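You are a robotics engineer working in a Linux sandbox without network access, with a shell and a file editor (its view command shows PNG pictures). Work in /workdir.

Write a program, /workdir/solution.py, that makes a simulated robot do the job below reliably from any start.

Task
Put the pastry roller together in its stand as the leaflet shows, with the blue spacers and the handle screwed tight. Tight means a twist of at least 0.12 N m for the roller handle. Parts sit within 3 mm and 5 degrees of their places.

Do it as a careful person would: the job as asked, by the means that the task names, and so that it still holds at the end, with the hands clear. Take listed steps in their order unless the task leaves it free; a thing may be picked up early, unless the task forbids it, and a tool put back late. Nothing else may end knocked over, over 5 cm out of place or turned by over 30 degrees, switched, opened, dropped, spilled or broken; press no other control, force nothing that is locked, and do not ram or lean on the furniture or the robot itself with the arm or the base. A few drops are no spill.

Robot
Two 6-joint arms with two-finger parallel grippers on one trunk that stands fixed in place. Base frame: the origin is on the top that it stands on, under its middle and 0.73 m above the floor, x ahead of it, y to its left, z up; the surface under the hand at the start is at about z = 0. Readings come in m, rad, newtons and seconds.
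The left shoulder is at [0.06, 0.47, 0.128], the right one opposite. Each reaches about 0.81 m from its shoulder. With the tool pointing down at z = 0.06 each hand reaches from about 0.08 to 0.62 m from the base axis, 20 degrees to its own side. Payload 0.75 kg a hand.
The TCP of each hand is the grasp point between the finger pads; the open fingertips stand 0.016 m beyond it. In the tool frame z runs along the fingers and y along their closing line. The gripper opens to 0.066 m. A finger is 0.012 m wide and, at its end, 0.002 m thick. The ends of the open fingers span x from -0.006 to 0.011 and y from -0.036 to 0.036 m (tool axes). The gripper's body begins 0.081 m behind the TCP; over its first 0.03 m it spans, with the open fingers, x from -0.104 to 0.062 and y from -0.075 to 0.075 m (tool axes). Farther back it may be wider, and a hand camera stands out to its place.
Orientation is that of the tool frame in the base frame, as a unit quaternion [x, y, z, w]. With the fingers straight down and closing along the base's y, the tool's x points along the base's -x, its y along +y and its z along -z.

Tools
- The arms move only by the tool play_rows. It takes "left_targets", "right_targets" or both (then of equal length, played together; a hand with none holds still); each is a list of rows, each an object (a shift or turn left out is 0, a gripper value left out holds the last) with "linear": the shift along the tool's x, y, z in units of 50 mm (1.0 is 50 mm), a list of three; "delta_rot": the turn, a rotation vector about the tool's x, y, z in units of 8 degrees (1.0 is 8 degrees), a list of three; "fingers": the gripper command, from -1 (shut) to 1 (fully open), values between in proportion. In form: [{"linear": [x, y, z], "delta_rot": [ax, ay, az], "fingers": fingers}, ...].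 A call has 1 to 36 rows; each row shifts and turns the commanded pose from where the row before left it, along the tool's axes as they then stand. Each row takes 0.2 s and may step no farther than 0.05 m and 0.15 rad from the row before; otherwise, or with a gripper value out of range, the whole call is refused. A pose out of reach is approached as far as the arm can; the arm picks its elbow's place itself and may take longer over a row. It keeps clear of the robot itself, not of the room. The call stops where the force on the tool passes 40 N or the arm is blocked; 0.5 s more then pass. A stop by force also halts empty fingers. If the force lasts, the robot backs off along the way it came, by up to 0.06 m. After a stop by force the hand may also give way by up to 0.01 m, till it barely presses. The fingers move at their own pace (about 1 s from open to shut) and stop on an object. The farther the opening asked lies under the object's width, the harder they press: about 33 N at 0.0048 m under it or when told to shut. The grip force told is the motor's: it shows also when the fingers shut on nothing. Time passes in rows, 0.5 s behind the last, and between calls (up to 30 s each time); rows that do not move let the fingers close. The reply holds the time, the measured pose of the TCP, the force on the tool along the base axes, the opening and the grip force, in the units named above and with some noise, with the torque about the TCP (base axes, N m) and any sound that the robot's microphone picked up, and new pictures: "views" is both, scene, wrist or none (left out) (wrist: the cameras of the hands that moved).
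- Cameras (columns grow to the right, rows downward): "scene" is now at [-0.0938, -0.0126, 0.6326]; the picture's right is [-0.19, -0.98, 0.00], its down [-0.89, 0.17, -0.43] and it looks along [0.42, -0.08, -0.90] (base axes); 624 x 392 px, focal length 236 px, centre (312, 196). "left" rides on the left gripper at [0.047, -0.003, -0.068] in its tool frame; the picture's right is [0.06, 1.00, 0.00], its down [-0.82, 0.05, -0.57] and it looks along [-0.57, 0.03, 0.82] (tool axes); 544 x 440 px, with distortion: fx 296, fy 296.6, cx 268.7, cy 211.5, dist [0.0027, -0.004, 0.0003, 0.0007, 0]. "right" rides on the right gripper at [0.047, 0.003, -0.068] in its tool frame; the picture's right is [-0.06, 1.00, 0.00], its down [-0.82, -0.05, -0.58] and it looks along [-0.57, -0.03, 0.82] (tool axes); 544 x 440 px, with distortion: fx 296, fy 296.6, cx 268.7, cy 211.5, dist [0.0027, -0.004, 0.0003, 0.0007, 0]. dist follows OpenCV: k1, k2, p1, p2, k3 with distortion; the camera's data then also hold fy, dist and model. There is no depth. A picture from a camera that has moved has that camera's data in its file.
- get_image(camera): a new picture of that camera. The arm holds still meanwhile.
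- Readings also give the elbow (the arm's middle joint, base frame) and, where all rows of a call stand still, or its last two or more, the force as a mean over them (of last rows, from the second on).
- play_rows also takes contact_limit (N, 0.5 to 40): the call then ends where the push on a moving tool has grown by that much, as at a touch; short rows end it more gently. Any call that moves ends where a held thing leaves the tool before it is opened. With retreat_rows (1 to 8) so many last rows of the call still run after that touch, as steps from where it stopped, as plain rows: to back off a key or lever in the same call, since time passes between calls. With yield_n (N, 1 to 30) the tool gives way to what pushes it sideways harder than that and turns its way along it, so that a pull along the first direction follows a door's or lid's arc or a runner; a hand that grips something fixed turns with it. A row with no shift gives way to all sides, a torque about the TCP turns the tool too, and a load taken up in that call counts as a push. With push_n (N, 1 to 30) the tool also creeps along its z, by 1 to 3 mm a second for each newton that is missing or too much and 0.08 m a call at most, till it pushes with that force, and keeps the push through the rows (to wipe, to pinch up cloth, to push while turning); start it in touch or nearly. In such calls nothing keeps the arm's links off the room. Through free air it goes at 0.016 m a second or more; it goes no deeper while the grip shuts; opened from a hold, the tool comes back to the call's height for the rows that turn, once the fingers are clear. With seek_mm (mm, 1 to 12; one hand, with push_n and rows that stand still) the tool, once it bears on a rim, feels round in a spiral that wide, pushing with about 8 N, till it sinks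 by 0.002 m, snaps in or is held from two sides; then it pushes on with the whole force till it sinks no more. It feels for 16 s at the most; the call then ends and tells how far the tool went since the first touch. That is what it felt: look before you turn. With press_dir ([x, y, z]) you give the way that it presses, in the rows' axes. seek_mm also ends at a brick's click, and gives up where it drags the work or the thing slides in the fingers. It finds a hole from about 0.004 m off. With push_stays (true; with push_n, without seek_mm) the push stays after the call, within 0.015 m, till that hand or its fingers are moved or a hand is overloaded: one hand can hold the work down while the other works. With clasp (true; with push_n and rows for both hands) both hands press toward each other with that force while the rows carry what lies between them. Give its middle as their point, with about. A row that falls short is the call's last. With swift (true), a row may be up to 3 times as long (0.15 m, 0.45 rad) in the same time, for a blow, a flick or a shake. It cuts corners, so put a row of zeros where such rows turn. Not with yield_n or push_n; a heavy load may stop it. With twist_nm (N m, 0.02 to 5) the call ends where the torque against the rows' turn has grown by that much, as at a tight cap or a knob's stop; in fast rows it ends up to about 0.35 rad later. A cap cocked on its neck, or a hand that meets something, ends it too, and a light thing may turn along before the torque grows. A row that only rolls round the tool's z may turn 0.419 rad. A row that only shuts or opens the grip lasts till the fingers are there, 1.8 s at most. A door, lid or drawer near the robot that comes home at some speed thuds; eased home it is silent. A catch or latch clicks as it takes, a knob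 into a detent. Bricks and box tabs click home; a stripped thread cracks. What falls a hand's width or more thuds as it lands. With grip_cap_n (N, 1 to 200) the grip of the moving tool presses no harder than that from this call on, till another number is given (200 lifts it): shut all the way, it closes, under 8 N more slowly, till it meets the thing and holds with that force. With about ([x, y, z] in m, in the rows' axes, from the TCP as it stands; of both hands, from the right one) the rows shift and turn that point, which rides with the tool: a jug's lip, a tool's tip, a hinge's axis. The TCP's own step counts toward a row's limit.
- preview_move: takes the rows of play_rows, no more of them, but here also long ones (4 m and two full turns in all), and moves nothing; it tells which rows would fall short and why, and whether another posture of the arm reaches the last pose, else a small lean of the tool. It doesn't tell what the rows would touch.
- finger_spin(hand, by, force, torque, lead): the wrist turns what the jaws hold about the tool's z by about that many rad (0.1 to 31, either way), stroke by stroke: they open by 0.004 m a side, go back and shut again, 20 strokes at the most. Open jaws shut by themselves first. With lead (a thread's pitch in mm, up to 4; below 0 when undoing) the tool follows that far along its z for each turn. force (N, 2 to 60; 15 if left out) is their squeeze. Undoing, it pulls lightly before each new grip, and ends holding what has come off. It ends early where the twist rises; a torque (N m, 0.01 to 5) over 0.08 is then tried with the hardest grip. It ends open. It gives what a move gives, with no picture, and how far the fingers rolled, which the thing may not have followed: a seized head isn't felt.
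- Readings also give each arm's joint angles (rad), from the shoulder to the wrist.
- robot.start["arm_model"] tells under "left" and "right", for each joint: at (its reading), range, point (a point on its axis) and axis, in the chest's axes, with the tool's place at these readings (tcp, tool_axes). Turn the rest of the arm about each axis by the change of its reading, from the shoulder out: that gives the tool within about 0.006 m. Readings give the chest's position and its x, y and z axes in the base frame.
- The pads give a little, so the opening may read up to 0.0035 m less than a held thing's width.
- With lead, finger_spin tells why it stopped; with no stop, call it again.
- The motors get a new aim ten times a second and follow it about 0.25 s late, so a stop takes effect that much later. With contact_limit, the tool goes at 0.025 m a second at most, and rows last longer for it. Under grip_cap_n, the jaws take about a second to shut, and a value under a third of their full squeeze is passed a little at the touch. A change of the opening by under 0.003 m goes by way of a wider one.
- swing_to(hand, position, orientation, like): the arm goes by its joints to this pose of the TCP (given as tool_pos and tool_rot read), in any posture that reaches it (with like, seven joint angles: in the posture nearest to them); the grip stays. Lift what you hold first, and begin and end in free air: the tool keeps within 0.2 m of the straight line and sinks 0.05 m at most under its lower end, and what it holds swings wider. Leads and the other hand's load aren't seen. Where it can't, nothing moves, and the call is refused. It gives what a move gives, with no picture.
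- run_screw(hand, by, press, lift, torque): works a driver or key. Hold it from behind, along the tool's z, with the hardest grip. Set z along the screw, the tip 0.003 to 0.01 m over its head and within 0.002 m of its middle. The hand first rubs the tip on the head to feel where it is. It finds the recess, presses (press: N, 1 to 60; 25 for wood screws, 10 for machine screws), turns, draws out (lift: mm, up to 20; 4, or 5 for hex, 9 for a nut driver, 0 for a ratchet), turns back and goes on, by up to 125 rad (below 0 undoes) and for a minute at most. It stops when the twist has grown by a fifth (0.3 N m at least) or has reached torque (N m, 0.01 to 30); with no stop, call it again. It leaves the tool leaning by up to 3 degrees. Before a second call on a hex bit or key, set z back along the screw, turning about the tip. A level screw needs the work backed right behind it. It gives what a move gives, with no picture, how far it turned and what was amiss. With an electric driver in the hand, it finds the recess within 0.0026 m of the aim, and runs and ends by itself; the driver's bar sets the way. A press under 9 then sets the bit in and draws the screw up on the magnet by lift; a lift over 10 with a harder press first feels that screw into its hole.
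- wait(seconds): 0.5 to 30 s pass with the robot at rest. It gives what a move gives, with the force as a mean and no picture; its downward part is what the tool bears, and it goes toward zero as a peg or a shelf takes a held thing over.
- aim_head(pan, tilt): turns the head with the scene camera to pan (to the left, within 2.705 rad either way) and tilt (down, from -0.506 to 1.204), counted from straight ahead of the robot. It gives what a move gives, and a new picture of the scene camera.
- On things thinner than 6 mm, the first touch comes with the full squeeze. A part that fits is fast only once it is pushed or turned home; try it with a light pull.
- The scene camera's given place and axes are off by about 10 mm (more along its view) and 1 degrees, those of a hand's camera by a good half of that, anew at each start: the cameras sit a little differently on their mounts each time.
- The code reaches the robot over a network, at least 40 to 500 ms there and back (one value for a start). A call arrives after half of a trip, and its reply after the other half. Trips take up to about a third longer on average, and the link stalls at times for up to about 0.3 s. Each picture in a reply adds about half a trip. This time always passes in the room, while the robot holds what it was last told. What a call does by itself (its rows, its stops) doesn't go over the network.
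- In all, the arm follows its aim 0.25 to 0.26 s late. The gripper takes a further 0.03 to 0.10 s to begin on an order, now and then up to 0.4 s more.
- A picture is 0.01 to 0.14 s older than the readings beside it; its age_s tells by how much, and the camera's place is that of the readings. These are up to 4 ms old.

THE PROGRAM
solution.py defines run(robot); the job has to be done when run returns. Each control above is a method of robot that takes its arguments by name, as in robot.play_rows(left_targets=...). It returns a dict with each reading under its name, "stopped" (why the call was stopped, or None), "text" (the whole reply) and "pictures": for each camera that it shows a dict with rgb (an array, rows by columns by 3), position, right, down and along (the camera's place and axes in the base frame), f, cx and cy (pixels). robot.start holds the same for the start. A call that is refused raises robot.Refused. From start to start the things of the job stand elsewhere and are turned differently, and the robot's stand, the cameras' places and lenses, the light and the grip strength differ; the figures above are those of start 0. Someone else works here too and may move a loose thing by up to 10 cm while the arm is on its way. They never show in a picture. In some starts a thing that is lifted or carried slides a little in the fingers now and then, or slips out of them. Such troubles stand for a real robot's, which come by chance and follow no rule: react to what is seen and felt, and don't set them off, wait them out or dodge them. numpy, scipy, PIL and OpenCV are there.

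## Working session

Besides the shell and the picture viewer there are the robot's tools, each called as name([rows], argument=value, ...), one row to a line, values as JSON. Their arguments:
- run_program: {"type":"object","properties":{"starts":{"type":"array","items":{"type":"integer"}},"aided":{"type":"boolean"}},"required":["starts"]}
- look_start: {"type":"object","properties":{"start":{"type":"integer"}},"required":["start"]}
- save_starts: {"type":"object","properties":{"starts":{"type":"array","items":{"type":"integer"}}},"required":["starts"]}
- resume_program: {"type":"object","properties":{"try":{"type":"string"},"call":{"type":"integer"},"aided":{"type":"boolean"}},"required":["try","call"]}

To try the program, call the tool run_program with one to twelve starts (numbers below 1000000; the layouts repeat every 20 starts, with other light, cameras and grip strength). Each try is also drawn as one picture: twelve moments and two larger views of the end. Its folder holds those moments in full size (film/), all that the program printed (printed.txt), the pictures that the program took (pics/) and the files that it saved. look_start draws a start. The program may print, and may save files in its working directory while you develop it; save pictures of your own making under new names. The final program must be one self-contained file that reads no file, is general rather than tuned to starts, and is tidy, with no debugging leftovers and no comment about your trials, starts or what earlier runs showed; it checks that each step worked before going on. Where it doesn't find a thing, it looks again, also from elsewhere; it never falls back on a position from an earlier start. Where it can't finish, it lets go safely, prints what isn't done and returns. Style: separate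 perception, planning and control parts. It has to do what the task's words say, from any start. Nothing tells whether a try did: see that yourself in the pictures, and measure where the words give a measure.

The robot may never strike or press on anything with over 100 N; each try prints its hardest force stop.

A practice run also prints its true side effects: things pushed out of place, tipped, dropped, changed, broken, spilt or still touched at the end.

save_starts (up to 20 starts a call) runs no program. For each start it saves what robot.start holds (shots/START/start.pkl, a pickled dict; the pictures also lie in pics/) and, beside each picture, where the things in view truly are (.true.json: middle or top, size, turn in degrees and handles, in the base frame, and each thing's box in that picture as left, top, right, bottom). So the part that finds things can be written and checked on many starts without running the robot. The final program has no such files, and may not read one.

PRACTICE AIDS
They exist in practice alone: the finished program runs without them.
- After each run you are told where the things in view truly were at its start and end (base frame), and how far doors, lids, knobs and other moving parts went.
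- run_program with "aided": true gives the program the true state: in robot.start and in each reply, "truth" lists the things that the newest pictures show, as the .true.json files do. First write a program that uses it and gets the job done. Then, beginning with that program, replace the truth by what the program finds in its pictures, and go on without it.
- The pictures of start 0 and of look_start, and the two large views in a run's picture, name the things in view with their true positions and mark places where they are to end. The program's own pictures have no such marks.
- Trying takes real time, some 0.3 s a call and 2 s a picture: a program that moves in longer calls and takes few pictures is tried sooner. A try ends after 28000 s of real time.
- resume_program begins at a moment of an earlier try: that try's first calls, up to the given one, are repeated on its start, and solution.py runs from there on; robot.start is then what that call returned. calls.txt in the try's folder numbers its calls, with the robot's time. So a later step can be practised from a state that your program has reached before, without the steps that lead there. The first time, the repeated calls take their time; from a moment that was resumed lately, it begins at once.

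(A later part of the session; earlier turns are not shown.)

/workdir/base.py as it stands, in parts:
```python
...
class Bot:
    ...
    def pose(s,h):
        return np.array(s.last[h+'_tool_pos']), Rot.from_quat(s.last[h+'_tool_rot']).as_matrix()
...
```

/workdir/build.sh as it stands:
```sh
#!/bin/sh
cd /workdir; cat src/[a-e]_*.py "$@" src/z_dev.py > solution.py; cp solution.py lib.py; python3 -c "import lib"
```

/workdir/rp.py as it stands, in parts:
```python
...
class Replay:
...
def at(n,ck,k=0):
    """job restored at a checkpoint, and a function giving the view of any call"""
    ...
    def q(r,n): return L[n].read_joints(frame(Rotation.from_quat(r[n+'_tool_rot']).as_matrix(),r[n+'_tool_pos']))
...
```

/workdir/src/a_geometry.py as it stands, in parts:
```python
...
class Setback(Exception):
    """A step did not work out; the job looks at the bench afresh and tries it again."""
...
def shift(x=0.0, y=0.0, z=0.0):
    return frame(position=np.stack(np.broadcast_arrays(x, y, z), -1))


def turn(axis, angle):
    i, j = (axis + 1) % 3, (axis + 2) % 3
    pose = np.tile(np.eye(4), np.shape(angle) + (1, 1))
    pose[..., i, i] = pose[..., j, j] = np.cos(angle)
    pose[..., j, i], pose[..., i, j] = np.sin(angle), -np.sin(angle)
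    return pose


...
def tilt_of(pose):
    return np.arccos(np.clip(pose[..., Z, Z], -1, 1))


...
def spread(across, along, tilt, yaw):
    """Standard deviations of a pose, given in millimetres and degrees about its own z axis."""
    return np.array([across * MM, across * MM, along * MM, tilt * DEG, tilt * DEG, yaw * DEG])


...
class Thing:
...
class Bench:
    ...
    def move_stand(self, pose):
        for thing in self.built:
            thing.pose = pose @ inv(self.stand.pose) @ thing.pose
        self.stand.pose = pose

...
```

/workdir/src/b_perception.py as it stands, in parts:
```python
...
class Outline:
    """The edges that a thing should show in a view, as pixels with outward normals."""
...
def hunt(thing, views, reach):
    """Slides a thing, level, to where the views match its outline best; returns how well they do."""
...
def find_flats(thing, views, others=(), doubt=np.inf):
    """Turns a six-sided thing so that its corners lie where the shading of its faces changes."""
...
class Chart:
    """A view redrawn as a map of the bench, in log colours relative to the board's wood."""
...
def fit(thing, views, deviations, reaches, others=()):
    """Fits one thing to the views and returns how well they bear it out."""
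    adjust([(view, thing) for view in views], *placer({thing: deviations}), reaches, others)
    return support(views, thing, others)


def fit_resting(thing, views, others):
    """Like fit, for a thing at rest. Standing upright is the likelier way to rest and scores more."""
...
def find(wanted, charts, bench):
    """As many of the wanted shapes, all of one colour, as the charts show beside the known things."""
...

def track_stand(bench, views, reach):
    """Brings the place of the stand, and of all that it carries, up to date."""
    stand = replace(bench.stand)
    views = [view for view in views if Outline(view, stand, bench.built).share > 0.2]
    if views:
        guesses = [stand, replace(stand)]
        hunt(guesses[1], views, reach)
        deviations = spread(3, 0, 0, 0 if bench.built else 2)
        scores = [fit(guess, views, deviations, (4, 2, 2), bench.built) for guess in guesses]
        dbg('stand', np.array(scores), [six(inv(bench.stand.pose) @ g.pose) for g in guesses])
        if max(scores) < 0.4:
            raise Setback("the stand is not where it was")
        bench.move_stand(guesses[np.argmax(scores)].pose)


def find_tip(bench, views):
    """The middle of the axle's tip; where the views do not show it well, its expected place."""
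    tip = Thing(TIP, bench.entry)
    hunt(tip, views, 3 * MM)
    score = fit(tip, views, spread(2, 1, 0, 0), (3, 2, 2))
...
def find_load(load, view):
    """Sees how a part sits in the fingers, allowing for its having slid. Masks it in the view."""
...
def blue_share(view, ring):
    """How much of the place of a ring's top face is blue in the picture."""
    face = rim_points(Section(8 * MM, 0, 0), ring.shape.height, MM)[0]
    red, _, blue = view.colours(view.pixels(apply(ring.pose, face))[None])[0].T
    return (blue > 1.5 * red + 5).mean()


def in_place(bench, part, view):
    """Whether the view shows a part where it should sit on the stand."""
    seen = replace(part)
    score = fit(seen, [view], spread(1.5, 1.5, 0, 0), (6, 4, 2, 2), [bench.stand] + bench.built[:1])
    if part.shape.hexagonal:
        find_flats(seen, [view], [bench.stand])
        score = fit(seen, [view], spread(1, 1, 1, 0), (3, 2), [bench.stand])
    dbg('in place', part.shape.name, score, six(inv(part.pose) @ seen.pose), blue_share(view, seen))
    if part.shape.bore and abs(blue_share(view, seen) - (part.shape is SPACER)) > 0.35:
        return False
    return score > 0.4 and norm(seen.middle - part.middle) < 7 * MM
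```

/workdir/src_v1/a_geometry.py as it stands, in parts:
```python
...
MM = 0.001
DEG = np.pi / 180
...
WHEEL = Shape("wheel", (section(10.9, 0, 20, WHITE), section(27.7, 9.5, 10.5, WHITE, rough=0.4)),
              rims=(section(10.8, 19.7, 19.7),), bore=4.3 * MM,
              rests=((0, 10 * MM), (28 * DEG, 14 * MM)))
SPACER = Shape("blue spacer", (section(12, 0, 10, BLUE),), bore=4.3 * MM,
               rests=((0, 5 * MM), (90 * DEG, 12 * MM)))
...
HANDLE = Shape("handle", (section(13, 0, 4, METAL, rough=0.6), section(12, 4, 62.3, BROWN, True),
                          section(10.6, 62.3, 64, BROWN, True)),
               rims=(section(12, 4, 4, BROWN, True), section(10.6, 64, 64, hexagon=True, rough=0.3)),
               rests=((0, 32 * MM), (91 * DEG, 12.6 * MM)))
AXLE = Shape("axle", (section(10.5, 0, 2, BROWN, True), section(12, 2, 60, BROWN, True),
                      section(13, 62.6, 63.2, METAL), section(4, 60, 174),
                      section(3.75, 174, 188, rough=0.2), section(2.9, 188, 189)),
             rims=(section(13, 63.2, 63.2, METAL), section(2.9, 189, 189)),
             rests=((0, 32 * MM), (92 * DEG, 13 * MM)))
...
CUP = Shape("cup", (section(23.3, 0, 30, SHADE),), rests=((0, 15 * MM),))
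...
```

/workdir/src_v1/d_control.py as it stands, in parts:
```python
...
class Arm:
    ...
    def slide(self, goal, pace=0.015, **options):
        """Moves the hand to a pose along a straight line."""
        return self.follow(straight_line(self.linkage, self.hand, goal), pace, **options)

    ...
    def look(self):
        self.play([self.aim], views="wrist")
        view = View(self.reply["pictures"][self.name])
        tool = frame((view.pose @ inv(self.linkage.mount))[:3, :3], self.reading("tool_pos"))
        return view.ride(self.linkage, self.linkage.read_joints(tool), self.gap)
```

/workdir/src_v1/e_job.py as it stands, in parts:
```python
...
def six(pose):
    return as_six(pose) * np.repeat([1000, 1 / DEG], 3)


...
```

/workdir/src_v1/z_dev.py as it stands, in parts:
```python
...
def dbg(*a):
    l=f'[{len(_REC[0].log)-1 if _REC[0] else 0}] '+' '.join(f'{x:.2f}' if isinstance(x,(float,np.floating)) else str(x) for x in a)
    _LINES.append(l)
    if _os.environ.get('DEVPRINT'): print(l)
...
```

View /workdir/start0/pics/000_scene.png

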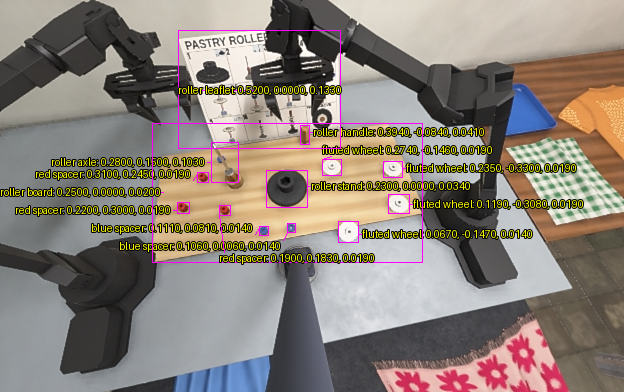

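```bash
cd /workdir && for r in 009 010; do echo == $r; tail -32 runs/${r}_start6/dbg.txt | cut -c1-160; done; echo; for r in 012; do echo == $r; cut -c1-220 runs/${r}_start6/dbg.txt | head -30; done
```

```text
== 009
Traceback (most recent call last):
  File "solution.py", line 1374, in run
    try: _run(rec)
         ~~~~^^^^^
  File "solution.py", line 1312, in run
    job = restore('/workdir/runs/008_start6/ck_39.pkl')
  File "solution.py", line 1370, in restore
    return U(open(path,'rb')).load()
             ~~~~^^^^^^^^^^^
FileNotFoundError: [Errno 2] No such file or directory: '/workdir/runs/008_start6/ck_39.pkl'

== 010
[158] settle [-0.17  0.94  0.29]
[159] low 0.94 [0.43 0.76 0.24 0.   0.   0.  ]
[160] gap 20.80 33.0 [-0.3   0.34  0.3  -0.05  0.02 -0.25]
[162] load 0.87 [-0.06 -0.68  1.2  -0.1  -0.06 -0.02] gap 20.80
[166] CHECKPOINT beside tip
[166] load 0.78 [ 0.08  0.02  0.91  0.33 -0.12 -0.  ] gap 20.80
[166] load 0.82 [-0.07  0.02  0.1   0.08  0.22 -0.  ] gap 20.80
[166] tip 0.42 [ 3.32 -5.84  0.43 -0.   -0.    0.  ]
[168] settle [ 0.18 -0.18 -1.42]
[170] down 0 [ 1.14  0.13  2.48  0.34 -0.22 -0.28] [ 4.6 16.4  6.2]
[171] down -4 [ 3.9  -0.76  2.45 -0.04 -1.13 -0.08] [ 3.4  9.5 14.9]
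[172] down -8 [ 5.17 -1.18  1.18 -0.02 -1.58  0.23] [ 4.5 11.9 19.6]
[172] BLOCKED
[175] load 0.71 [-2.13  0.54 -0.33  1.82  6.51 -0.01] gap 20.80
[176] settle [-0.15  0.14  0.38]
[177] down 0 [ 1.79 -0.39  1.78 -0.09 -0.35 -0.13] [2.1 3.8 9.2]
[178] down -4 [-0.76 -0.62  1.52  0.17 -0.5  -0.26] [ 4.9 13.7  6.8]
[179] down -8 [ 2.15  1.01  1.75  0.26 -1.35  0.3 ] [ 1.9  6.1 15.4]
Traceback (most recent call last):
  File "solution.py", line 1374, in run
    try: _run(rec)
         ~~~~^^^^^
  File "solution.py", line 1314, in run
    job.thread_ring(sh,off)
    ~~~~~~~~~~~~~~~^^^^^^^^
  File "solution.py", line 1265, in thread_ring
    self.ring_on(*self.mid, off)
    ~~~~~~~~~~~~^^^^^^^^^^^^^^^^
  File "solution.py", line 1295, in ring_on
    raise Setback('blocked')
<run_path>.Setback: blocked


== 012
[327] [   3.86   -0.11   27.47   42.5  -162.3    -4.8 ] [-0.44 -0.12  0.01  0.19  0.02  1.01]
[327] -90 [ 1.18  0.86  0.2  -0.2   2.25  2.19]
[327] -60 [ 1.2   0.84  0.2  -0.24  2.16  1.67]
[327] -30 [ 1.19  0.6   0.65 -0.2   1.85  1.21]
[327] 0 [ 1.17  0.48  0.85 -0.12  1.67  0.7 ]
[327] 30 [ 1.12  0.44  0.92 -0.01  1.6   0.15]
[327] 60 [ 1.07  0.46  0.89  0.11  1.64 -0.41]
[327] 90 [ 1.04  0.55  0.74  0.21  1.78 -0.94]
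[337] settle [0.08 0.24 1.11] a [280   0 119] y-30.0 t0 | h [280  -1 251] y178.0 t1 [0.219, 0.283] | s [280   0  34] y-90.0 t0 F[2.1 3.6 6.6] T[-0.01 -0.05 -0.05] gap 23.5
[337] CHECKPOINT above
[338] down 0 [-0.58  0.65  0.91  0.16  0.26  0.16] a [280   0 119] y-30.0 t0 | h [280   0 244] y179.0 t1 [0.212, 0.277] | s [280   0  34] y-90.0 t0 F[ 7.7 17.4  6.7] T[-0.32  0.17 -0.03] gap 23.5
[339] down -3 [-0.06  0.97 -2.29 -0.01 -0.01  0.15] a [280   0 119] y-30.0 t0 | h [280   0 241] y179.0 t1 [0.209, 0.273] | s [280   0  34] y-90.0 t0 F[ 9.6 23.2  8.8] T[-0.31  0.22  0.01] gap 23.5
[340] down -6 [-0.27  0.87 -6.7  -0.01 -0.01  0.16] a [280   0 119] y-30.0 t0 | h [280   0 237] y179.0 t0 [0.205, 0.269] | s [280   0  34] y-90.0 t0 F[10.9 23.9  9.2] T[-0.24  0.13  0.  ] gap 23.5
[341] down -9 [-0.4   0.6  -6.75  0.27 -0.19  0.21] a [280   0 119] y-30.0 t0 | h [280   0 237] y179.0 t0 [0.205, 0.269] | s [280   0  34] y-90.0 t0 F[ 9.7 20.9  9.8] T[-0.4   0.22  0.01] gap 23.5
[342] down -12 [-0.39 -0.09 -6.66  0.69 -0.44  0.14] a [280  -1 119] y-30.0 t0 | h [280  -1 237] y179.0 t0 [0.205, 0.269] | s [280   0  34] y-90.0 t0 F[ 7.6 19.2 12.3] T[-0.45  0.3   0.01] gap 23.5
[343] CHECKPOINT down
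[344] turn -15 [  1.55   1.18  -4.63   0.57  -0.08 -14.47] a [281   0 121] y-33.0 t1 | h [282   0 239] y164.0 t1 [0.207, 0.271] | s [280   0  34] y-90.0 t0 F[ -6.  -16.9 -10. ] T[ 0.   -0.14  0.11] gap 23.5
[345] turn -30 [  1.69   1.54  -4.74   0.66  -0.09 -29.92] a [281   0 121] y-33.0 t1 | h [282   0 239] y149.0 t1 [0.206, 0.271] | s [280   0  34] y-90.0 t0 F[2.7 6.5 7.2] T[-0.56  0.1   0.03] gap 23.5
[346] turn -45 [  1.24   1.48  -5.     0.63  -0.09 -44.69] a [281   0 121] y-33.0 t0 | h [282   0 238] y134.0 t0 [0.206, 0.27] | s [280   0  34] y-90.0 t0 F[-2.5 -8.2 -2.9] T[-0.38 -0.04  0.04] gap 23.5
[347] turn -60 [  0.04   1.39  -5.59   0.82   0.08 -59.73] a [280   0 121] y-34.0 t0 | h [281   0 238] y119.0 t0 [0.206, 0.27] | s [280   0  34] y-90.0 t0 F[-1.7 -9.4 -3.6] T[ 0.28 -0.16  0.14] gap 23.5
[348] turn -75 [ -2.23  -5.68  -6.77   1.78   0.41 -74.96] a [279  -3 120] y-30.0 t2 | h [278  -7 237] y104.0 t2 [0.204, 0.269] | s [280   0  34] y-90.0 t0 F[-1.  -6.1 -1.6] T[ 0.61 -0.38  0.18] gap 23.5
[348] CHECKPOINT turned
[350] released [ -2.47  -6.1  -18.76  -0.18   0.21 -75.3 ] a [280   0 119] y-30.0 t0 | h [280   0 237] y104.0 t0 [0.205, 0.269] | s [280   0  34] y-90.0 t0 F[1.  7.4 2.3] T[-0.34  0.11 -0.08] gap 40.0
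[350] CHECKPOINT released
```

```bash
cd /workdir && for r in 013 016; do echo == $r; sed -n '/^def run(robot)/,/^# ---- dev/p' runs/${r}_start6/solution.py | head -40;  cut -c1-230 runs/${r}_start6/dbg.txt | head -32; done
```

```text
== 013
def run(robot):
    job = restore('/workdir/runs/012_start6/ck_350.pkl')
    arm=job.arms[1];lk=arm.linkage
    arm.grip(FULL_GAP)
    q=spin_posture(arm,job,8*MM,8*DEG);q[5]=arm.q[5]
    arm.swing(q)
    dbg(q,arm.q,tr(arm))
    q=spin_posture(arm,job,5*MM,8*DEG)
    yaw=yaw_of(lk.hand(q))
    q[5]+=yaw-(104+30)*DEG
    q[5]=-2.5+wrap(q[5]+2.5,60*DEG)
    dbg(roll(arm,q[5]-arm.aim[5]))
    dbg('settle',arm.settle(lk.hand(q),across=1*MM)*1000,q,arm.q,tr(arm))
    arm.look()
    checkpoint(job,'ready')
    for k,(gap,opt) in enumerate(((23*MM,{}),(0,dict(grip_cap_n=8)))):
        for i in range(5):
            roll(arm,60*DEG,gap if i==0 else None,**opt)
            dbg('turn',arm.q,apply(arm.hand,PINCH[None])[0]*1000,tr(arm))
        roll(arm,-300*DEG,46*MM)
        dbg('back',arm.q,apply(arm.hand,PINCH[None])[0]*1000,tr(arm))
    arm.look()
    checkpoint(job,'two strokes')
    arm.reply=robot.finger_spin(hand='right',by=3.14,force=10,lead=1.25)
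    dbg(arm.reply['text'])
    dbg('spin',arm.q,apply(arm.hand,PINCH[None])[0]*1000,tr(arm))


# ---- dev only
def run(robot):
    rec=_REC[0]=Rec(robot);t=_tm.time();c=_tm.process_time()
    try: _run(rec)
    except Exception: print(_tb.format_exc()[-250:]);_LINES.append(_tb.format_exc())
    finally:
        print('real %.0f s, cpu %.0f s'%(_tm.time()-t,_tm.process_time()-c))
        _pk.dump(rec.log,open('log.pkl','wb'));open('dbg.txt','w').write('\n'.join(_LINES)+'\n')
[352] [1.11 0.51 0.8  0.01 1.73 1.94] [1.12 0.55 0.78 0.01 1.74 1.94] a [280   0 119] y-30.0 t0 | h [280   0 237] y104.0 t0 [0.205, 0.269] | s [280   0  34] y-90.0 t0 F[11.9 24.7  8.7] T[-0.34  0.08  0.01] gap 65.8
[353] None
[357] settle [0.04 0.28 0.41] [ 1.11  0.51  0.81  0.01  1.71 -2.21] [ 1.11  0.51  0.81  0.01  1.71 -2.21] a [280   0 119] y-30.0 t0 | h [280   0 237] y104.0 t0 [0.205, 0.269] | s [280   0  34] y-90.0 t0 F[ -5.4 -10.2  -4.8] T[ 0.3
[358] CHECKPOINT ready
[359] turn [ 1.11  0.52  0.81  0.01  1.72 -1.17] [290.95  -7.98 218.66] a [280  -1 119] y-31.0 t1 | h [280  -3 236] y44.0 t1 [0.204, 0.269] | s [280   0  34] y-90.0 t0 F[-4.4 -9.1  0.2] T[-0.06 -0.09  0.04] gap 24.4
[360] turn [ 1.11  0.52  0.8   0.01  1.72 -0.13] [289.63  -8.08 218.35] a [280  -1 119] y-32.0 t1 | h [279  -3 236] y-16.0 t1 [0.204, 0.269] | s [280   0  34] y-90.0 t0 F[-5.4 -9.7 -0.3] T[-0.08 -0.11  0.01] gap 23.9
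[361] turn [1.11 0.51 0.81 0.01 1.72 0.92] [289.6   -6.92 217.75] a [280  -1 119] y-32.0 t1 | h [280  -3 236] y-76.0 t1 [0.204, 0.268] | s [280   0  34] y-90.0 t0 F[4.5 6.  7.9] T[-0.36  0.08  0.07] gap 23.9
[362] turn [1.11 0.52 0.81 0.01 1.72 1.98] [289.71  -5.83 217.4 ] a [280  -1 119] y-33.0 t1 | h [280  -2 236] y-138.0 t1 [0.204, 0.268] | s [280   0  34] y-90.0 t0 F[-1.3 -5.7  0.5] T[-0.23  0.01  0.03] gap 24.2
[363] turn [1.11 0.52 0.81 0.02 1.72 3.02] [290.69  -5.01 217.41] a [280  -1 119] y-34.0 t0 | h [280  -2 236] y164.0 t0 [0.203, 0.268] | s [280   0  34] y-90.0 t0 F[-0.5 -1.8  2. ] T[-0.13  0.16  0.08] gap 23.8
[364] back [ 1.11  0.52  0.8   0.01  1.72 -2.2 ] [291.58  -6.12 217.11] a [280   0 119] y-33.0 t0 | h [280   0 236] y164.0 t0 [0.204, 0.268] | s [280   0  34] y-90.0 t0 F[1.2 2.  3.5] T[-0.21  0.04 -0.02] gap 46.0
[365] turn [ 1.11  0.52  0.81  0.01  1.72 -1.18] [291.37  -7.51 216.74] a [280  -1 119] y-33.0 t1 | h [281  -3 235] y104.0 t1 [0.203, 0.268] | s [280   0  34] y-90.0 t0 F[-4.6 -8.  -0.1] T[ 0.11 -0.16  0.03] gap 24.8
[366] turn [ 1.11  0.52  0.81  0.01  1.72 -0.13] [289.61  -7.7  216.52] a [280  -1 119] y-33.0 t1 | h [280  -3 235] y45.0 t1 [0.203, 0.267] | s [280   0  34] y-90.0 t0 F[-4.  -7.4 -0.4] T[-0.06 -0.05  0.03] gap 24.0
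[367] turn [1.11 0.52 0.81 0.01 1.72 0.92] [289.77  -6.58 216.1 ] a [280  -1 119] y-33.0 t1 | h [280  -2 235] y-16.0 t1 [0.203, 0.267] | s [280   0  34] y-90.0 t0 F[1.2 1.1 3.6] T[-0.17 -0.01  0.04] gap 24.5
[368] turn [1.11 0.52 0.81 0.01 1.72 1.96] [289.25  -5.46 216.07] a [280  -1 119] y-33.0 t1 | h [280  -2 235] y-77.0 t1 [0.203, 0.267] | s [280   0  34] y-90.0 t0 F[-2.1 -1.6  1. ] T[-0.36  0.1   0.  ] gap 24.5
[369] turn [1.11 0.52 0.81 0.01 1.72 3.01] [290.87  -4.42 216.  ] a [280   0 119] y-34.0 t0 | h [280  -1 235] y-136.0 t0 [0.202, 0.267] | s [280   0  34] y-90.0 t0 F[4.8 8.2 7.4] T[-0.32  0.07  0.04] gap 23.8
[370] back [ 1.11  0.52  0.81  0.01  1.72 -2.21] [291.98  -5.64 214.58] a [280   0 119] y-34.0 t0 | h [280   0 234] y-136.0 t0 [0.202, 0.266] | s [280   0  34] y-90.0 t0 F[-1.3 -1.9 -0.9] T[ 0.01  0.03 -0.01] gap 45.5
[371] CHECKPOINT two strokes
[372] t: 802.1
left_tool_pos: [0.2875, 0.5051, 0.2684]
left_tool_rot: [0.004, 1.0, 0.003, -0.006]
left_contact_force: [0.6, -0.7, 0.3]
left_mean force: [-0.19, 0.11, 0.19]
left_torque: [0.0, 0.0, 0.0]
left_finger_gap: 0.0339
left_grip_force: 0.0
left_joint angles: [-0.145, -0.408, 0.0, 1.841, -0.009, 1.721, -0.155]
left_elbow: [-0.0023, 0.4587, 0.4304]
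right_tool_pos: [0.2842, -0.011, 0.2309]
right_tool_rot: [-0.095, 0.994, 0.042, 0.02]
right_contact_force: [-4.5, -10.2, -5.9]
right_mean force: [-4.4, -9.51, -4.65]
right_torque: [0.27, -0.11, 0.04]
== 016
def run(robot):
    job = restore('/workdir/runs/013_start6/ck_371.pkl')
    arm=job.arms[1];lk=arm.linkage
    def st(w): dbg(w,'lag %.0f'%((arm.aim[5]-arm.q[5])*1000),arm.q[5],apply(arm.hand,PINCH[None])[0]*1000,tr(arm),arm.reading('grip_force'),'tz',arm.reading('torque')@arm.read_pose[:3,2],arm.reply['real'])
    for k in range(3):
        roll(arm,300*DEG,22.5*MM,grip_cap_n=200,twist_nm=0.1);st('turn')
        if arm.reply['stopped']: 
            arm.aim=arm.q-arm.lag(arm.q,np.zeros(6));break
        roll(arm,-2.21-arm.aim[5],42*MM);st('back')
    arm.grip(50*MM);st('open')
    arm.swing(arm.q);st('swing')
    hy=[t['yaw'] for t in arm.reply['truth'] if 'handle' in t['name']][0]
    q=spin_posture(arm,job,2*MM,8*DEG)
    yaw=yaw_of(lk.hand(q))
    q[5]+=yaw-(hy+30)*DEG
    q[5]=wrap(q[5]+.2,60*DEG)-.2
    roll(arm,q[5]-arm.aim[5])
    dbg('settle',arm.settle(lk.hand(q),across=1*MM)*1000,q,arm.q,tr(arm))
    arm.look()
    checkpoint(job,'seated')
    for i in range(20):
        roll(arm,2*DEG,19*MM if i==0 else None);st('fine')
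        if arm.reply['stopped']: break
    arm.grip(50*MM);st('open')
    arm.look()


# ---- dev only
def run(robot):
    rec=_REC[0]=Rec(robot);t=_tm.time();c=_tm.process_time()
    try: _run(rec)
    except Exception: print(_tb.format_exc()[-250:]);_LINES.append(_tb.format_exc())
    finally:
        print('real %.0f s, cpu %.0f s'%(_tm.time()-t,_tm.process_time()-c))
        _pk.dump(rec.log,open('log.pkl','wb'));open('dbg.txt','w').write('\n'.join(_LINES)+'\n')
[372] turn lag 13 3.01 [290.84  -4.73 214.51] a [280  -1 119] y-33.0 t1 | h [280  -2 234] y-76.0 t1 [0.201, 0.266] | s [280   0  34] y-90.0 t0 F[ -4.3 -12.1  -1.8] T[ 0.29 -0.21  0.04] gap 23.9 10.2 tz -0.05 14.38
[373] back lag -13 -2.20 [291.72  -5.57 214.45] a [280   0 119] y-33.0 t0 | h [280   0 233] y-76.0 t0 [0.201, 0.265] | s [280   0  34] y-90.0 t0 F[2.3 3.6 3.6] T[-0.11  0.12  0.05] gap 41.9 0.1 tz -0.04 5.36
[374] turn lag 14 3.01 [291.29  -4.5  214.35] a [280  -1 119] y-34.0 t0 | h [281  -1 232] y-16.0 t0 [0.2, 0.265] | s [280   0  34] y-90.0 t0 F[-0.3 -0.9 -0.7] T[-0.12 -0.02  0.04] gap 24.1 10.8 tz -0.05 16.19
[375] back lag -7 -2.20 [291.95  -5.68 214.45] a [280   0 119] y-34.0 t0 | h [280   0 232] y-16.0 t0 [0.2, 0.264] | s [280   0  34] y-90.0 t0 F[-3.2 -5.9 -2.7] T[ 0.02  0.06 -0.04] gap 41.8 0.1 tz 0.05 4.47
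[376] STOPPED stopped in row 10 (right hand): the torque grew by the amount asked; the commanded pose is now the measured one
[376] turn lag 2327 0.70 [289.07  -6.65 214.11] a [282   0 120] y-28.0 t1 | h [284   0 232] y-179.0 t1 [0.2, 0.264] | s [280   0  34] y-90.0 t0 F[3.7 8.2 5.6] T[-0.24  0.07 -0.07] gap 24.1 15.1 tz 0.07 14.86
[377] open lag 8 0.69 [288.54  -6.97 214.4 ] a [280   0 119] y-28.0 t0 | h [280   0 232] y-179.0 t0 [0.2, 0.264] | s [280   0  34] y-90.0 t0 F[0.6 3.4 3. ] T[-0.16  0.01 -0.03] gap 49.9 0.1 tz 0.03 1.93
[378] swing lag 0 0.69 [288.54  -6.97 214.4 ] a [280   0 119] y-28.0 t0 | h [280   0 232] y-179.0 t0 [0.2, 0.264] | s [280   0  34] y-90.0 t0 F[-2.8 -5.7 -3.6] T[ 0.19 -0.18 -0.08] gap 49.9 0.0 tz 0.07 0.57
[387] settle [-0.28  0.34 -0.22] [ 1.11  0.51  0.83  0.01  1.7  -0.41] [ 1.11  0.51  0.83  0.01  1.7  -0.41] a [280   0 119] y-28.0 t0 | h [280   0 232] y-179.0 t0 [0.2, 0.264] | s [280   0  34] y-90.0 t0 F[-0.5 -0.7  2.2] T[-0.05
[388] CHECKPOINT seated
[389] fine lag 3 -0.38 [289.15  -7.16 213.23] a [280   0 119] y-30.0 t0 | h [279   0 232] y179.0 t0 [0.2, 0.264] | s [280   0  34] y-90.0 t0 F[1.3 3.9 6.7] T[-0.32  0.05  0.08] gap 23.4 32.6 tz -0.08 5.92
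[390] fine lag 13 -0.35 [289.21  -6.94 213.23] a [280   0 119] y-31.0 t0 | h [279   0 232] y178.0 t0 [0.2, 0.264] | s [280   0  34] y-90.0 t0 F[1.3 3.1 6.9] T[-0.28  0.01  0.11] gap 23.4 31.4 tz -0.12 2.48
[391] fine lag 11 -0.32 [289.26  -7.26 213.22] a [280   0 119] y-33.0 t0 | h [280   0 232] y175.0 t0 [0.2, 0.264] | s [280   0  34] y-90.0 t0 F[ -5.2 -10.1  -0.1] T[ 0.37 -0.15  0.08] gap 23.4 31.8 tz -0.08 2.44
[392] fine lag 17 -0.29 [289.43  -7.34 213.13] a [280   0 119] y-35.0 t0 | h [280   0 232] y174.0 t0 [0.2, 0.264] | s [280   0  34] y-90.0 t0 F[1.8 3.4 6.8] T[-0.41  0.13  0.25] gap 23.4 31.9 tz -0.25 2.50
[393] fine lag 29 -0.27 [289.39  -7.26 213.01] a [280   0 119] y-35.0 t0 | h [280   0 232] y174.0 t0 [0.2, 0.264] | s [280   0  34] y-90.0 t0 F[2.4 3.4 7.8] T[-0.44  0.2   0.37] gap 23.4 31.5 tz -0.36 3.08
[394] fine lag 38 -0.24 [289.35  -7.23 213.02] a [280   0 119] y-35.0 t0 | h [280   0 232] y173.0 t0 [0.2, 0.264] | s [280   0  34] y-90.0 t0 F[2.2 5.2 7.2] T[-0.41  0.21  0.52] gap 23.7 31.8 tz -0.51 2.89
[395] fine lag 39 -0.21 [289.43  -7.32 212.92] a [280   0 119] y-36.0 t0 | h [280   0 232] y173.0 t0 [0.2, 0.264] | s [280   0  34] y-90.0 t0 F[3.5 4.9 9. ] T[-0.35  0.32  0.65] gap 23.9 33.0 tz -0.63 2.67
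[396] fine lag 42 -0.17 [289.79  -7.29 212.93] a [280   0 119] y-36.0 t0 | h [280   0 232] y173.0 t0 [0.2, 0.264] | s [280   0  34] y-90.0 t0 F[4.2 4.3 9.3] T[-0.19  0.17  0.62] gap 23.8 32.7 tz -0.61 2.40
[397] fine lag 42 -0.14 [289.77  -7.38 212.84] a [280   0 119] y-36.0 t0 | h [280   0 232] y173.0 t0 [0.2, 0.264] | s [280   0  34] y-90.0 t0 F[2.6 3.2 8.2] T[-0.06  0.08  0.61] gap 24.2 33.3 tz -0.60 2.40
[398] fine lag 43 -0.10 [289.49  -7.34 212.83] a [280   0 119] y-36.0 t0 | h [280   1 232] y172.0 t0 [0.2, 0.264] | s [280   0  34] y-91.0 t0 F[1.8 3.  8.7] T[-0.01  0.03  0.58] gap 24.3 32.9 tz -0.57 2.51
[399] fine lag 39 -0.07 [289.24  -7.24 212.72] a [280   1 119] y-37.0 t0 | h [280   1 232] y172.0 t0 [0.2, 0.264] | s [280   0  34] y-91.0 t0 F[1.9 1.8 8.4] T[ 0.   -0.01  0.52] gap 24.6 33.1 tz -0.52 2.52
[400] fine lag 40 -0.03 [288.97  -7.32 212.82] a [280   1 119] y-37.0 t0 | h [280   1 232] y172.0 t0 [0.2, 0.264] | s [279   1  34] y-92.0 t0 F[2.  3.1 9.4] T[-0.04 -0.01  0.51] gap 24.5 32.9 tz -0.51 2.86
[401] fine lag 33 0.01 [288.51  -7.29 212.81] a [279   1 119] y-37.0 t0 | h [280   2 232] y171.0 t0 [0.2, 0.264] | s [279   1  34] y-92.0 t0 F[-1.8 -5.4  1.1] T[ 0.21 -0.19  0.51] gap 24.7 32.4 tz -0.52 3.03
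[402] fine lag 30 0.05 [288.05  -7.28 212.9 ] a [279   2 119] y-38.0 t0 | h [279   2 232] y171.0 t0 [0.2, 0.264] | s [279   1  34] y-92.0 t0 F[ -5.9 -11.3  -1. ] T[ 0.22 -0.25  0.46] gap 24.8 32.8 tz -0.47 3.64
[403] fine lag 37 0.08 [287.77  -7.17 212.88] a [279   2 119] y-38.0 t0 | h [279   2 232] y171.0 t0 [0.2, 0.264] | s [279   2  34] y-93.0 t0 F[-2.  -3.2  4.3] T[ 0.03 -0.17  0.46] gap 24.6 33.0 tz -0.47 3.71
[404] fine lag 32 0.12 [287.34  -7.05 212.59] a [279   2 119] y-38.0 t0 | h [279   3 232] y170.0 t0 [0.2, 0.264] | s [279   2  34] y-93.0 t0 F[ -5.2 -10.9   0. ] T[ 0.25 -0.28  0.43] gap 24.7 33.0 tz -0.45 3.04
[405] fine lag 35 0.15 [287.01  -6.8  212.6 ] a [279   3 119] y-39.0 t0 | h [279   3 232] y170.0 t0 [0.2, 0.264] | s [279   2  34] y-94.0 t0 F[-2.2 -6.1  1.8] T[ 0.04 -0.03  0.49] gap 24.7 33.3 tz -0.49 2.59
[406] fine lag 35 0.18 [286.56  -6.48 212.69] a [279   3 119] y-39.0 t0 | h [279   3 232] y169.0 t0 [0.2, 0.264] | s [278   3  34] y-94.0 t0 F[ -8.7 -16.   -2. ] T[ 0.25 -0.39  0.45] gap 24.7 33.1 tz -0.48 2.94
[407] STOPPED stopped in row 1 (right hand): the held thing left the tool; the commanded pose is now the measured one
[407] fine lag 12 0.24 [286.71  -6.65 212.59] a [278   2 119] y-34.0 t0 | h [278   1 232] y174.0 t0 [0.2, 0.264] | s [278   3  34] y-94.0 t0 F[1.7 4.6 2.7] T[-0.24  0.03 -0.06] gap 32.3 1.2 tz 0.06 3.68
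[408] open lag 11 0.24 [286.37  -6.44 212.58] a [278   3 119] y-34.0 t0 | h [278   2 232] y174.0 t0 [0.2, 0.264] | s [278   3  34] y-94.0 t0 F[1.  4.6 2.7] T[-0.23  0.   -0.03] gap 50.2 0.1 tz 0.02 2.17
```

```bash
cd /workdir && python3 - <<'EOF'
p='/workdir/src/b_perception.py';s=open(p).read()
a=s.index('def in_place(')
s=s[:a]+'''def in_place(bench, part, view):
    """Whether the view shows a part where it should sit. A handle's pose is set to the one seen."""
    seen = replace(part)
    others = [bench.stand] + bench.built[:1]
    score = fit(seen, [view], spread(1.5, 1.5, 0, 0), (6, 4, 2, 2), others)
    if part.shape.hexagonal:
        find_flats(seen, [view], others, doubt=15 * DEG)
        score = fit(seen, [view], spread(1, 1, part.shape is AXLE, 0), (3, 2), others)
    dbg('in place', part.shape.name, score, six(inv(part.pose) @ seen.pose), blue_share(view, seen))
    if part.shape.bore and abs(blue_share(view, seen) - (part.shape is SPACER)) > 0.35:
        return False
    if score < 0.4 or norm(seen.middle - part.middle) > 7 * MM:
        return False
    if part.shape is HANDLE:
        part.pose = seen.pose
    return True


'''
open(p,'w').write(s)
p='/workdir/src/e_job.py';s=open(p).read()
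s=s.replace('''        handle = self.bench.built[-1]
        see_handle(self.bench, arm.look())
''','''        handle = self.bench.built[-1]
        in_place(self.bench, handle, arm.look())
''')
s=s.replace('''        see_handle(self.bench, arm.look())
        arm.slide(linkage''','''        self.inspect(arm, handle)
        arm.slide(linkage''')
s=s.replace('''        see_handle(self.bench, arm.look())
''','''        handle.pose[Z, 3] = self.bench.stand.pose[Z, 3] + LEAFLET[-1][1] - THREAD_TURNS * THREAD_PITCH
        self.inspect(arm, handle)
''')
s=s.replace('''        flats = arm.q[5]
        for _ in range(2''','''        handle, flats = self.bench.built[-1], arm.q[5]
        for _ in range(2''')
s=s.replace('''                self.screwed += flats - start
''','''                self.screwed += flats - start
                handle.pose = handle.pose @ turn(Z, start - flats) @ shift(z=(start - flats) * THREAD_PITCH / 2 / np.pi)
''')
open(p,'w').write(s)
EOF
./build.sh; cat > o9.py <<'EOF'
from rp import *
import time
def conv(job):
    b=job.bench;d=b.__dict__;T=d.pop('things');b.fixed=d.pop('robot_parts')+[t for t in T if t.shape is CUP];b.stand=job.stand
    b.built=([job.axle] if job.axle else [])+job.stack;b.loose=[t for t in T if t not in b.built and t not in b.fixed and t is not b.stand]
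    if b.built: b.built[0].pose=b.stand.pose@shift(z=16*MM)
    return b
if __name__=='__main__':
  for ck,sh,h,l,bs,pl in ((182,SPACER,184,190,(192,194),209),(209,WHEEL,212,218,(221,223),237),(237,SPACER,241,249,(251,253),284),(284,WHEEL,287,294,(296,298),315),(315,HANDLE,317,323,(325,327),None)):
    job,view,log=at(11,ck);b=conv(job);print('=====',sh.name)
    t=time.time()
    print('neg',in_place(b,Thing(sh,b.seat),view(ck)))
    thing,lk,grasp,direct=plan_fetch(b,{a.linkage:a.q for a in job.arms},sh);print(thing.middle,lk.shoulder,direct,180-tilt_of(grasp)/DEG,time.time()-t)
    print(still_there(b,thing,view(h)),time.time()-t)
    v=view(l);hand=shift(z=-45*MM)@v.pose@v.linkage.jaws
    load=in_fingers(thing,hand);find_load(load,v)
    V=[view(i) for i in bs]
    for v in V: find_load(load,v)
    for vs in (V[:1],V[1:],V):
        p=b.stand.pose;track_stand(b,vs,20*MM);print(find_entry(b,vs)*1000);b.move_stand(p)
    if pl: print('pos',in_place(b,Thing(sh,b.seat),view(pl)))
    print(time.time()-t)
EOF
python3 o9.py
```

```text
===== blue spacer
[182] in place blue spacer 0.52 [ 1.35  0.15 -0.1   0.    0.   -0.  ] 0.00
neg False
[ 0.45 -0.1   0.01] [ 0.06 -0.47  0.13] True 28.99999999999997 0.24059057235717773
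[182] again blue spacer 1.01 [ 0.11 -0.04 -0.05  0.    0.    0.  ]Traceback (most recent call last):
  File "/workdir/o9.py", line 14, in <module>
    print(still_there(b,thing,view(h)),time.time()-t)
          ~~~~~~~~~~~^^^^^^^^^^^^^^^^^
  File "/workdir/lib.py", line 865, in still_there
    for other in find([thing.shape] * (score < 0.7), [Chart(view, bench.board)], rest):
                      ~~~~~~~~~~~~~~^~~~~~~~~~~~~~~
TypeError: can't multiply sequence by non-int of type 'numpy.bool'
```

```bash
cd /workdir && python3 - <<'EOF'
p='/workdir/src/b_perception.py';s=open(p).read()
s=s.replace('''    for other in find([thing.shape] * (score < 0.7), [Chart(view, bench.board)], rest):
        score, seen = max((score, seen), (fit_resting(other, [view], rest.things), other), key=first)
        dbg('other', score, six(inv(thing.pose) @ seen.pose))
''','''    if score < 0.75:
        for other in find([thing.shape], [Chart(view, bench.board)], rest):
            score, seen = max((score, seen), (fit_resting(other, [view], rest.things), other), key=first)
            dbg('other', score, six(inv(thing.pose) @ seen.pose))
''')
open(p,'w').write(s)
EOF
./build.sh; python3 o9.py
```

```text
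===== blue spacer
[182] in place blue spacer 0.52 [ 1.35  0.15 -0.1   0.    0.   -0.  ] 0.00
neg False
[ 0.45 -0.1   0.01] [ 0.06 -0.47  0.13] True 28.99999999999997 0.21654272079467773
[182] again blue spacer 1.01 [ 0.11 -0.04 -0.05  0.    0.    0.  ]
True 0.27121496200561523
[182] load 0.84 (0, 0, 0) [-2.29  0.01  2.52 -0.25 -0.44 -0.14] gap 22.60
[182] load 0.72 (0, 0, 0) [-0.36 -0.14  0.68  0.3   1.96  0.17] gap 22.60
[182] load 0.79 (0, 0, 0) [-0.2  -0.02  0.29 -0.   -0.35 -0.  ] gap 22.50
[182] stand [0.87 0.55] [array([ 0.36, -0.98,  0.  ,  0.  ,  0.  , -0.  ]), array([16.95, -0.69,  0.  ,  0.  ,  0.  , -0.  ])]
[182] tip 0.93 [ 0.12  0.04 -0.27]
[290.32  -5.87 213.98]
[182] stand [1.   0.62] [array([ 0.05, -0.88,  0.  ,  0.  ,  0.  , -0.  ]), array([ 13.47, -12.61,   0.  ,   0.  ,   0.  ,  -0.  ])]
[182] tip 0.80 [-0.06  0.53 -0.24]
[289.81  -5.45 214.01]
[182] stand [0.94 0.52] [array([ 0.15, -0.9 ,  0.  ,  0.  ,  0.  , -0.  ]), array([ 13.03, -11.65,   0.  ,   0.  ,   0.  ,  -0.  ])]
[182] tip 0.85 [ 0.16  0.37 -1.01]
[290.14  -5.58 213.24]
[182] in place blue spacer 1.00 [ 0.39  0.05 -0.35  0.    0.   -0.  ] 0.69
pos True
0.5861752033233643
===== wheel
[209] in place wheel 0.48 [ 0.75  0.18  3.59  0.    0.   -0.  ] 0.82
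neg False
[ 0.14 -0.2   0.02] [ 0.06 -0.47  0.13] True 28.99999999999997 0.40546345710754395
[209] again wheel 0.87 [0.99 1.02 0.47 0.   0.   0.  ]
True 0.46782946586608887
[209] load 0.80 (0, 0, 0) [ 0.25  0.06 -2.06 -0.28 -0.88 -0.16] gap 19.80
[209] load 0.77 (0, 0, 0) [ 0.43  0.03 -1.04  0.55  0.69  0.31] gap 19.80
[209] load 0.80 (0, 0, 0) [-0.35 -0.02  0.5  -0.08 -0.   -0.04] gap 19.80
[209] tip 0.96 [ 0.92 -0.54 -0.25]
[290.31  -5.79 214.  ]
[209] tip 0.88 [ 0.56 -0.09 -0.28]
[289.94  -5.34 213.97]
[209] tip 0.90 [ 0.79 -0.27 -0.94]
[290.18  -5.52 213.3 ]
[209] in place wheel 0.99 [ 0.39 -0.06  2.94  0.    0.   -0.  ] 0.00
pos True
0.6698610782623291
===== blue spacer
[237] in place blue spacer 0.42 [ 0.6  -0.33  0.01  0.    0.   -0.  ] 0.00
neg False
[0.19 0.26 0.01] [0.06 0.47 0.13] True 28.99999999999997 0.34314894676208496
[237] again blue spacer 0.95 [ 1.06  0.05 -0.15  0.    0.    0.  ]
True 0.39604878425598145
[237] load 0.93 (0, 0, 0) [-0.27  0.11  2.19 -0.13  0.46 -0.08] gap 21.90
[237] load 0.83 (0, 0, 0) [ 0.1  -0.02 -0.56 -0.5  -0.65 -0.28] gap 21.90
[237] load 0.86 (0, 0, 0) [ 0.43 -0.09 -0.71  0.61  0.54  0.35] gap 21.90
[237] tip 0.97 [-0.06  0.39 -0.22]
[289.33  -4.85 214.03]
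[237] stand [1. 1.] [array([ 0.  , -0.12,  0.  ,  0.  ,  0.  , -0.  ]), array([ 0.02, -0.13,  0.  ,  0.  ,  0.  , -0.  ])]
[237] tip 0.90 [-0.14  0.04 -0.4 ]
[289.31  -5.31 213.85]
[237] stand [1. 1.] [array([ 0.  , -0.12,  0.  ,  0.  ,  0.  , -0.  ]), array([ 0.02, -0.13,  0.  ,  0.  ,  0.  , -0.  ])]
[237] tip 0.90 [ 0.01  0.19 -0.18]
[289.46  -5.17 214.07]
[237] in place blue spacer 1.00 [ 0.04  0.42 -0.58  0.    0.   -0.  ] 1.00
pos True
0.6467800140380859
===== wheel
[284] in place wheel 0.57 [ 0.5   0.47 -2.1   0.    0.   -0.  ] 1.00
neg False
[ 0.25 -0.31  0.02] [ 0.06 -0.47  0.13] True 28.99999999999997 0.31855344772338867
[284] again wheel 0.91 [0.34 1.14 0.51 0.   0.   0.  ]
True 0.3820011615753174
[284] load 0.87 (0, 0, 0) [ 1.4   0.09 -2.02 -0.04  0.44 -0.02] gap 20.70
[284] load 0.74 (0, 0, 0) [ 0.13  0.03 -0.53  0.07  0.55  0.04] gap 19.90
[284] load 0.78 (0, 0, 0) [-0.55 -0.03  0.92  0.41  0.13  0.22] gap 19.90
[284] tip 0.89 [ 0.75 -0.55 -0.28]
[290.14  -5.8  213.97]
[284] tip 0.78 [ 0.55 -0.54 -0.21]
[289.94  -5.78 214.03]
[284] tip 0.78 [ 0.73 -0.5  -0.43]
[290.12  -5.75 213.82]
[284] in place wheel 0.92 [ 0.79 -0.54  2.09  0.    0.   -0.  ] 0.00
pos True
0.581470251083374
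===== handle
[315] in place handle 0.26 [-0.27 -0.47  0.31  0.    0.   -0.  ] 0.00
neg False
[ 0.44 -0.28  0.04] [ 0.06 -0.47  0.13] True 15.0 0.17669224739074707
[315] again handle 0.89 [  0.73   1.13  -0.12   0.     0.   -18.  ]
False 0.2911417484283447
[315] load 0.75 (0, 0, 0) [ 1.3  -0.06 -1.79  0.47  1.08  0.57] gap 23.30
[315] load 0.83 (0, 0, 0) [ 0.05 -0.02 -0.15  0.09 -0.31  0.05] gap 23.30
[315] load 0.86 (0, 0, 0) [-0.   -0.11 -0.    0.06  0.06 -0.47] gap 23.30
[315] tip 0.67 [ 1.17 -0.07 -0.27]
[290.56  -5.31 213.98]
[315] stand [1. 1.] [array([-0.52, -1.12,  0.  ,  0.  ,  0.  , -0.  ]), array([-0.53, -1.13,  0.  ,  0.  ,  0.  , -0.  ])]
[315] tip 0.65 [-0.64 -1.14  0.  ]
[288.86  -7.62 214.25]
[315] stand [1. 1.] [array([-0.52, -1.12,  0.  ,  0.  ,  0.  , -0.  ]), array([-0.53, -1.13,  0.  ,  0.  ,  0.  , -0.  ])]
[315] tip 0.64 [ 0.51  0.28 -0.44]
[290.01  -6.19 213.81]
0.5321569442749023
```

```bash
cd /workdir && python3 - <<'EOF'
p='/workdir/src/b_perception.py';s=open(p).read()
a=s.index('def track_stand(');b=s.index('def find_entry(')
s=s[:a]+'''def track_stand(bench, views, reach):
    """Brings the place of the stand, and of all that it carries, up to date."""
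    views = [view for view in views if Outline(view, bench.stand, bench.built).share > 0.2]
    if not views:
        return
    best = (0.4, None)
    for search in (0, reach):
        if best[0] < 0.7:
            stand = replace(bench.stand)
            hunt(stand, views, search)
            score = fit(stand, views, spread(3, 0, 0, 0 if bench.built else 2), (4, 2, 2), bench.built)
            best = max(best, (score, stand), key=first)
            dbg('stand', score, six(inv(bench.stand.pose) @ stand.pose))
    if not best[1]:
        raise Setback("the stand is not where it was")
    bench.move_stand(best[1].pose)


'''+s[b:]
s=s.replace('''abs(blue_share(view, seen) - (part.shape is SPACER)) > 0.35''','''(blue_share(view, seen) > 0.4) != (part.shape is SPACER)''')
s=s.replace('if score < 0.4 or norm(seen.middle','if score < 0.5 or norm(seen.middle')
open(p,'w').write(s)
EOF
./build.sh; python3 o9.py | tail -3
```

```text
[315] tip 0.64 [ 0.51  0.28 -0.44]
[290.01  -6.19 213.81]
0.44888925552368164
```

run_program(starts=[20,21,22], aided=true)

```text
start 20: the program ran to its end; ended at 867 s after 369 calls; force stops 0; side effects: none; picture: runs/018_start20/film.png
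truly, at the start (base frame, m): roller axle middle [0.28, 0.15, 0.103], turned -70.0 degrees; fluted wheel middle [0.274, -0.146, 0.019], turned -49.0 degrees; blue spacer middle [0.369, 0.19, 0.014], turned -117.0 degrees; fluted wheel middle [0.119, -0.308, 0.019], turned -165.0 degrees; blue spacer middle [0.111, 0.081, 0.014], turned -42.0 degrees; fluted wheel middle [0.067, -0.147, 0.014], turned -113.0 degrees; blue spacer middle [0.106, 0.006, 0.014], turned 45.0 degrees; fluted wheel middle [0.235, -0.33, 0.019], turned -48.0 degrees; roller handle middle [0.394, -0.084, 0.041], turned -85.0 degrees; roller leaflet middle [0.52, 0.0, 0.133], turned -90.0 degrees; roller stand middle [0.23, 0.0, 0.034], turned -90.0 degrees; roller board middle [0.25, 0.0, 0.02], turned -90.0 degrees; red spacer middle [0.31, 0.245, 0.019], turned -90.0 degrees; red spacer middle [0.19, 0.183, 0.019], turned -90.0 degrees; red spacer middle [0.22, 0.3, 0.019], turned -90.0 degrees
truly, at the end (base frame, m): fluted wheel middle [0.23, 0.0, 0.099], turned -137.0 degrees; fluted wheel middle [0.23, 0.0, 0.129], turned 47.0 degrees; fluted wheel middle [0.23, 0.0, 0.159], turned 101.0 degrees; fluted wheel middle [0.23, 0.0, 0.189], turned -175.0 degrees; roller handle middle [0.23, 0.0, 0.232], turned -6.0 degrees; red spacer middle [0.22, 0.3, 0.019], turned -90.0 degrees; red spacer middle [0.31, 0.245, 0.019], turned -90.0 degrees; red spacer middle [0.19, 0.183, 0.019], turned -90.0 degrees; blue tray middle [0.395, -0.83, 0.013], turned -90.0 degrees
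Trying again, as the wheel is not where it was.
The pastry roller is put together, and its handle is tight.
real 1033 s, cpu 94 s

start 21: the program ran to its end; ended at 1019 s after 420 calls; force stops 0; side effects: none; picture: runs/018_start21/film.png
truly, at the start (base frame, m): roller axle middle [0.38, 0.15, 0.103], turned -70.0 degrees; fluted wheel middle [0.459, 0.072, 0.019], turned 42.0 degrees; blue spacer middle [0.307, -0.113, 0.014], turned 59.0 degrees; fluted wheel middle [0.201, -0.185, 0.019], turned -5.0 degrees; blue spacer middle [0.426, 0.19, 0.014], turned -28.0 degrees; fluted wheel middle [0.313, -0.274, 0.019], turned 81.0 degrees; blue spacer middle [0.193, 0.099, 0.014], turned 23.0 degrees; fluted wheel middle [0.454, -0.034, 0.019], turned 107.0 degrees; roller handle middle [0.443, -0.143, 0.041], turned -21.0 degrees; red spacer middle [0.29, 0.183, 0.019], turned -90.0 degrees; roller stand middle [0.33, 0.0, 0.034], turned -90.0 degrees; red spacer middle [0.41, 0.245, 0.019], turned -90.0 degrees; red spacer middle [0.32, 0.3, 0.019], turned -90.0 degrees; roller board middle [0.35, 0.0, 0.02], turned -90.0 degrees; roller leaflet middle [0.62, 0.0, 0.133], turned -90.0 degrees
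truly, at the end (base frame, m): roller axle middle [0.33, 0.0, 0.119], turned -95.0 degrees; fluted wheel middle [0.33, 0.0, 0.129], turned 29.0 degrees; fluted wheel middle [0.33, 0.0, 0.159], turned -111.0 degrees; blue spacer middle [0.33, 0.0, 0.174], turned -14.0 degrees; fluted wheel middle [0.33, 0.0, 0.189], turned -9.0 degrees; fluted wheel middle [0.33, 0.0, 0.099], turned 91.0 degrees; roller handle middle [0.33, 0.0, 0.232], turned -19.0 degrees; red spacer middle [0.32, 0.3, 0.019], turned -90.0 degrees; red spacer middle [0.41, 0.245, 0.019], turned -90.0 degrees; red spacer middle [0.29, 0.183, 0.019], turned -90.0 degrees
The pastry roller is put together, and its handle is tight.
real 1210 s, cpu 70 s

start 22: the program ran to its end; ended at 722 s after 335 calls; force stops 0; side effects: none; picture: runs/018_start22/film.png
truly, at the start (base frame, m): roller axle middle [0.33, 0.2, 0.103], turned -70.0 degrees; fluted wheel middle [0.42, 0.061, 0.019], turned -75.0 degrees; blue spacer middle [0.141, -0.06, 0.014], turned -85.0 degrees; fluted wheel middle [0.135, -0.169, 0.019], turned 62.0 degrees; blue spacer middle [0.145, 0.001, 0.014], turned 77.0 degrees; fluted wheel middle [0.216, 0.165, 0.019], turned 78.0 degrees; blue spacer middle [0.395, 0.12, 0.014], turned 2.0 degrees; fluted wheel middle [0.346, -0.264, 0.019], turned -66.0 degrees; roller handle middle [0.428, -0.248, 0.041], turned 68.0 degrees; roller stand middle [0.28, 0.05, 0.034], turned -90.0 degrees; red spacer middle [0.24, 0.233, 0.019], turned -90.0 degrees; roller board middle [0.3, 0.05, 0.02], turned -90.0 degrees; red spacer middle [0.36, 0.295, 0.019], turned -90.0 degrees; red spacer middle [0.27, 0.35, 0.019], turned -90.0 degrees; roller leaflet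 middle [0.57, 0.05, 0.133], turned -90.0 degrees
truly, at the end (base frame, m): fluted wheel middle [0.28, 0.05, 0.129], turned -100.0 degrees; fluted wheel middle [0.28, 0.05, 0.159], turned -33.0 degrees; fluted wheel middle [0.28, 0.05, 0.099], turned 118.0 degrees; fluted wheel middle [0.28, 0.05, 0.189], turned -10.0 degrees; roller handle middle [0.28, 0.05, 0.232], turned 100.0 degrees; red spacer middle [0.27, 0.35, 0.019], turned -90.0 degrees; red spacer middle [0.36, 0.295, 0.019], turned -90.0 degrees; red spacer middle [0.24, 0.233, 0.019], turned -90.0 degrees; blue tray middle [0.445, -0.78, 0.013], turned -90.0 degrees
The pastry roller is put together, and its handle is tight.
real 900 s, cpu 68 s
```

```bash
cd /workdir; ls runs | tail -3
```

```text
018_start20
018_start21
018_start22
```

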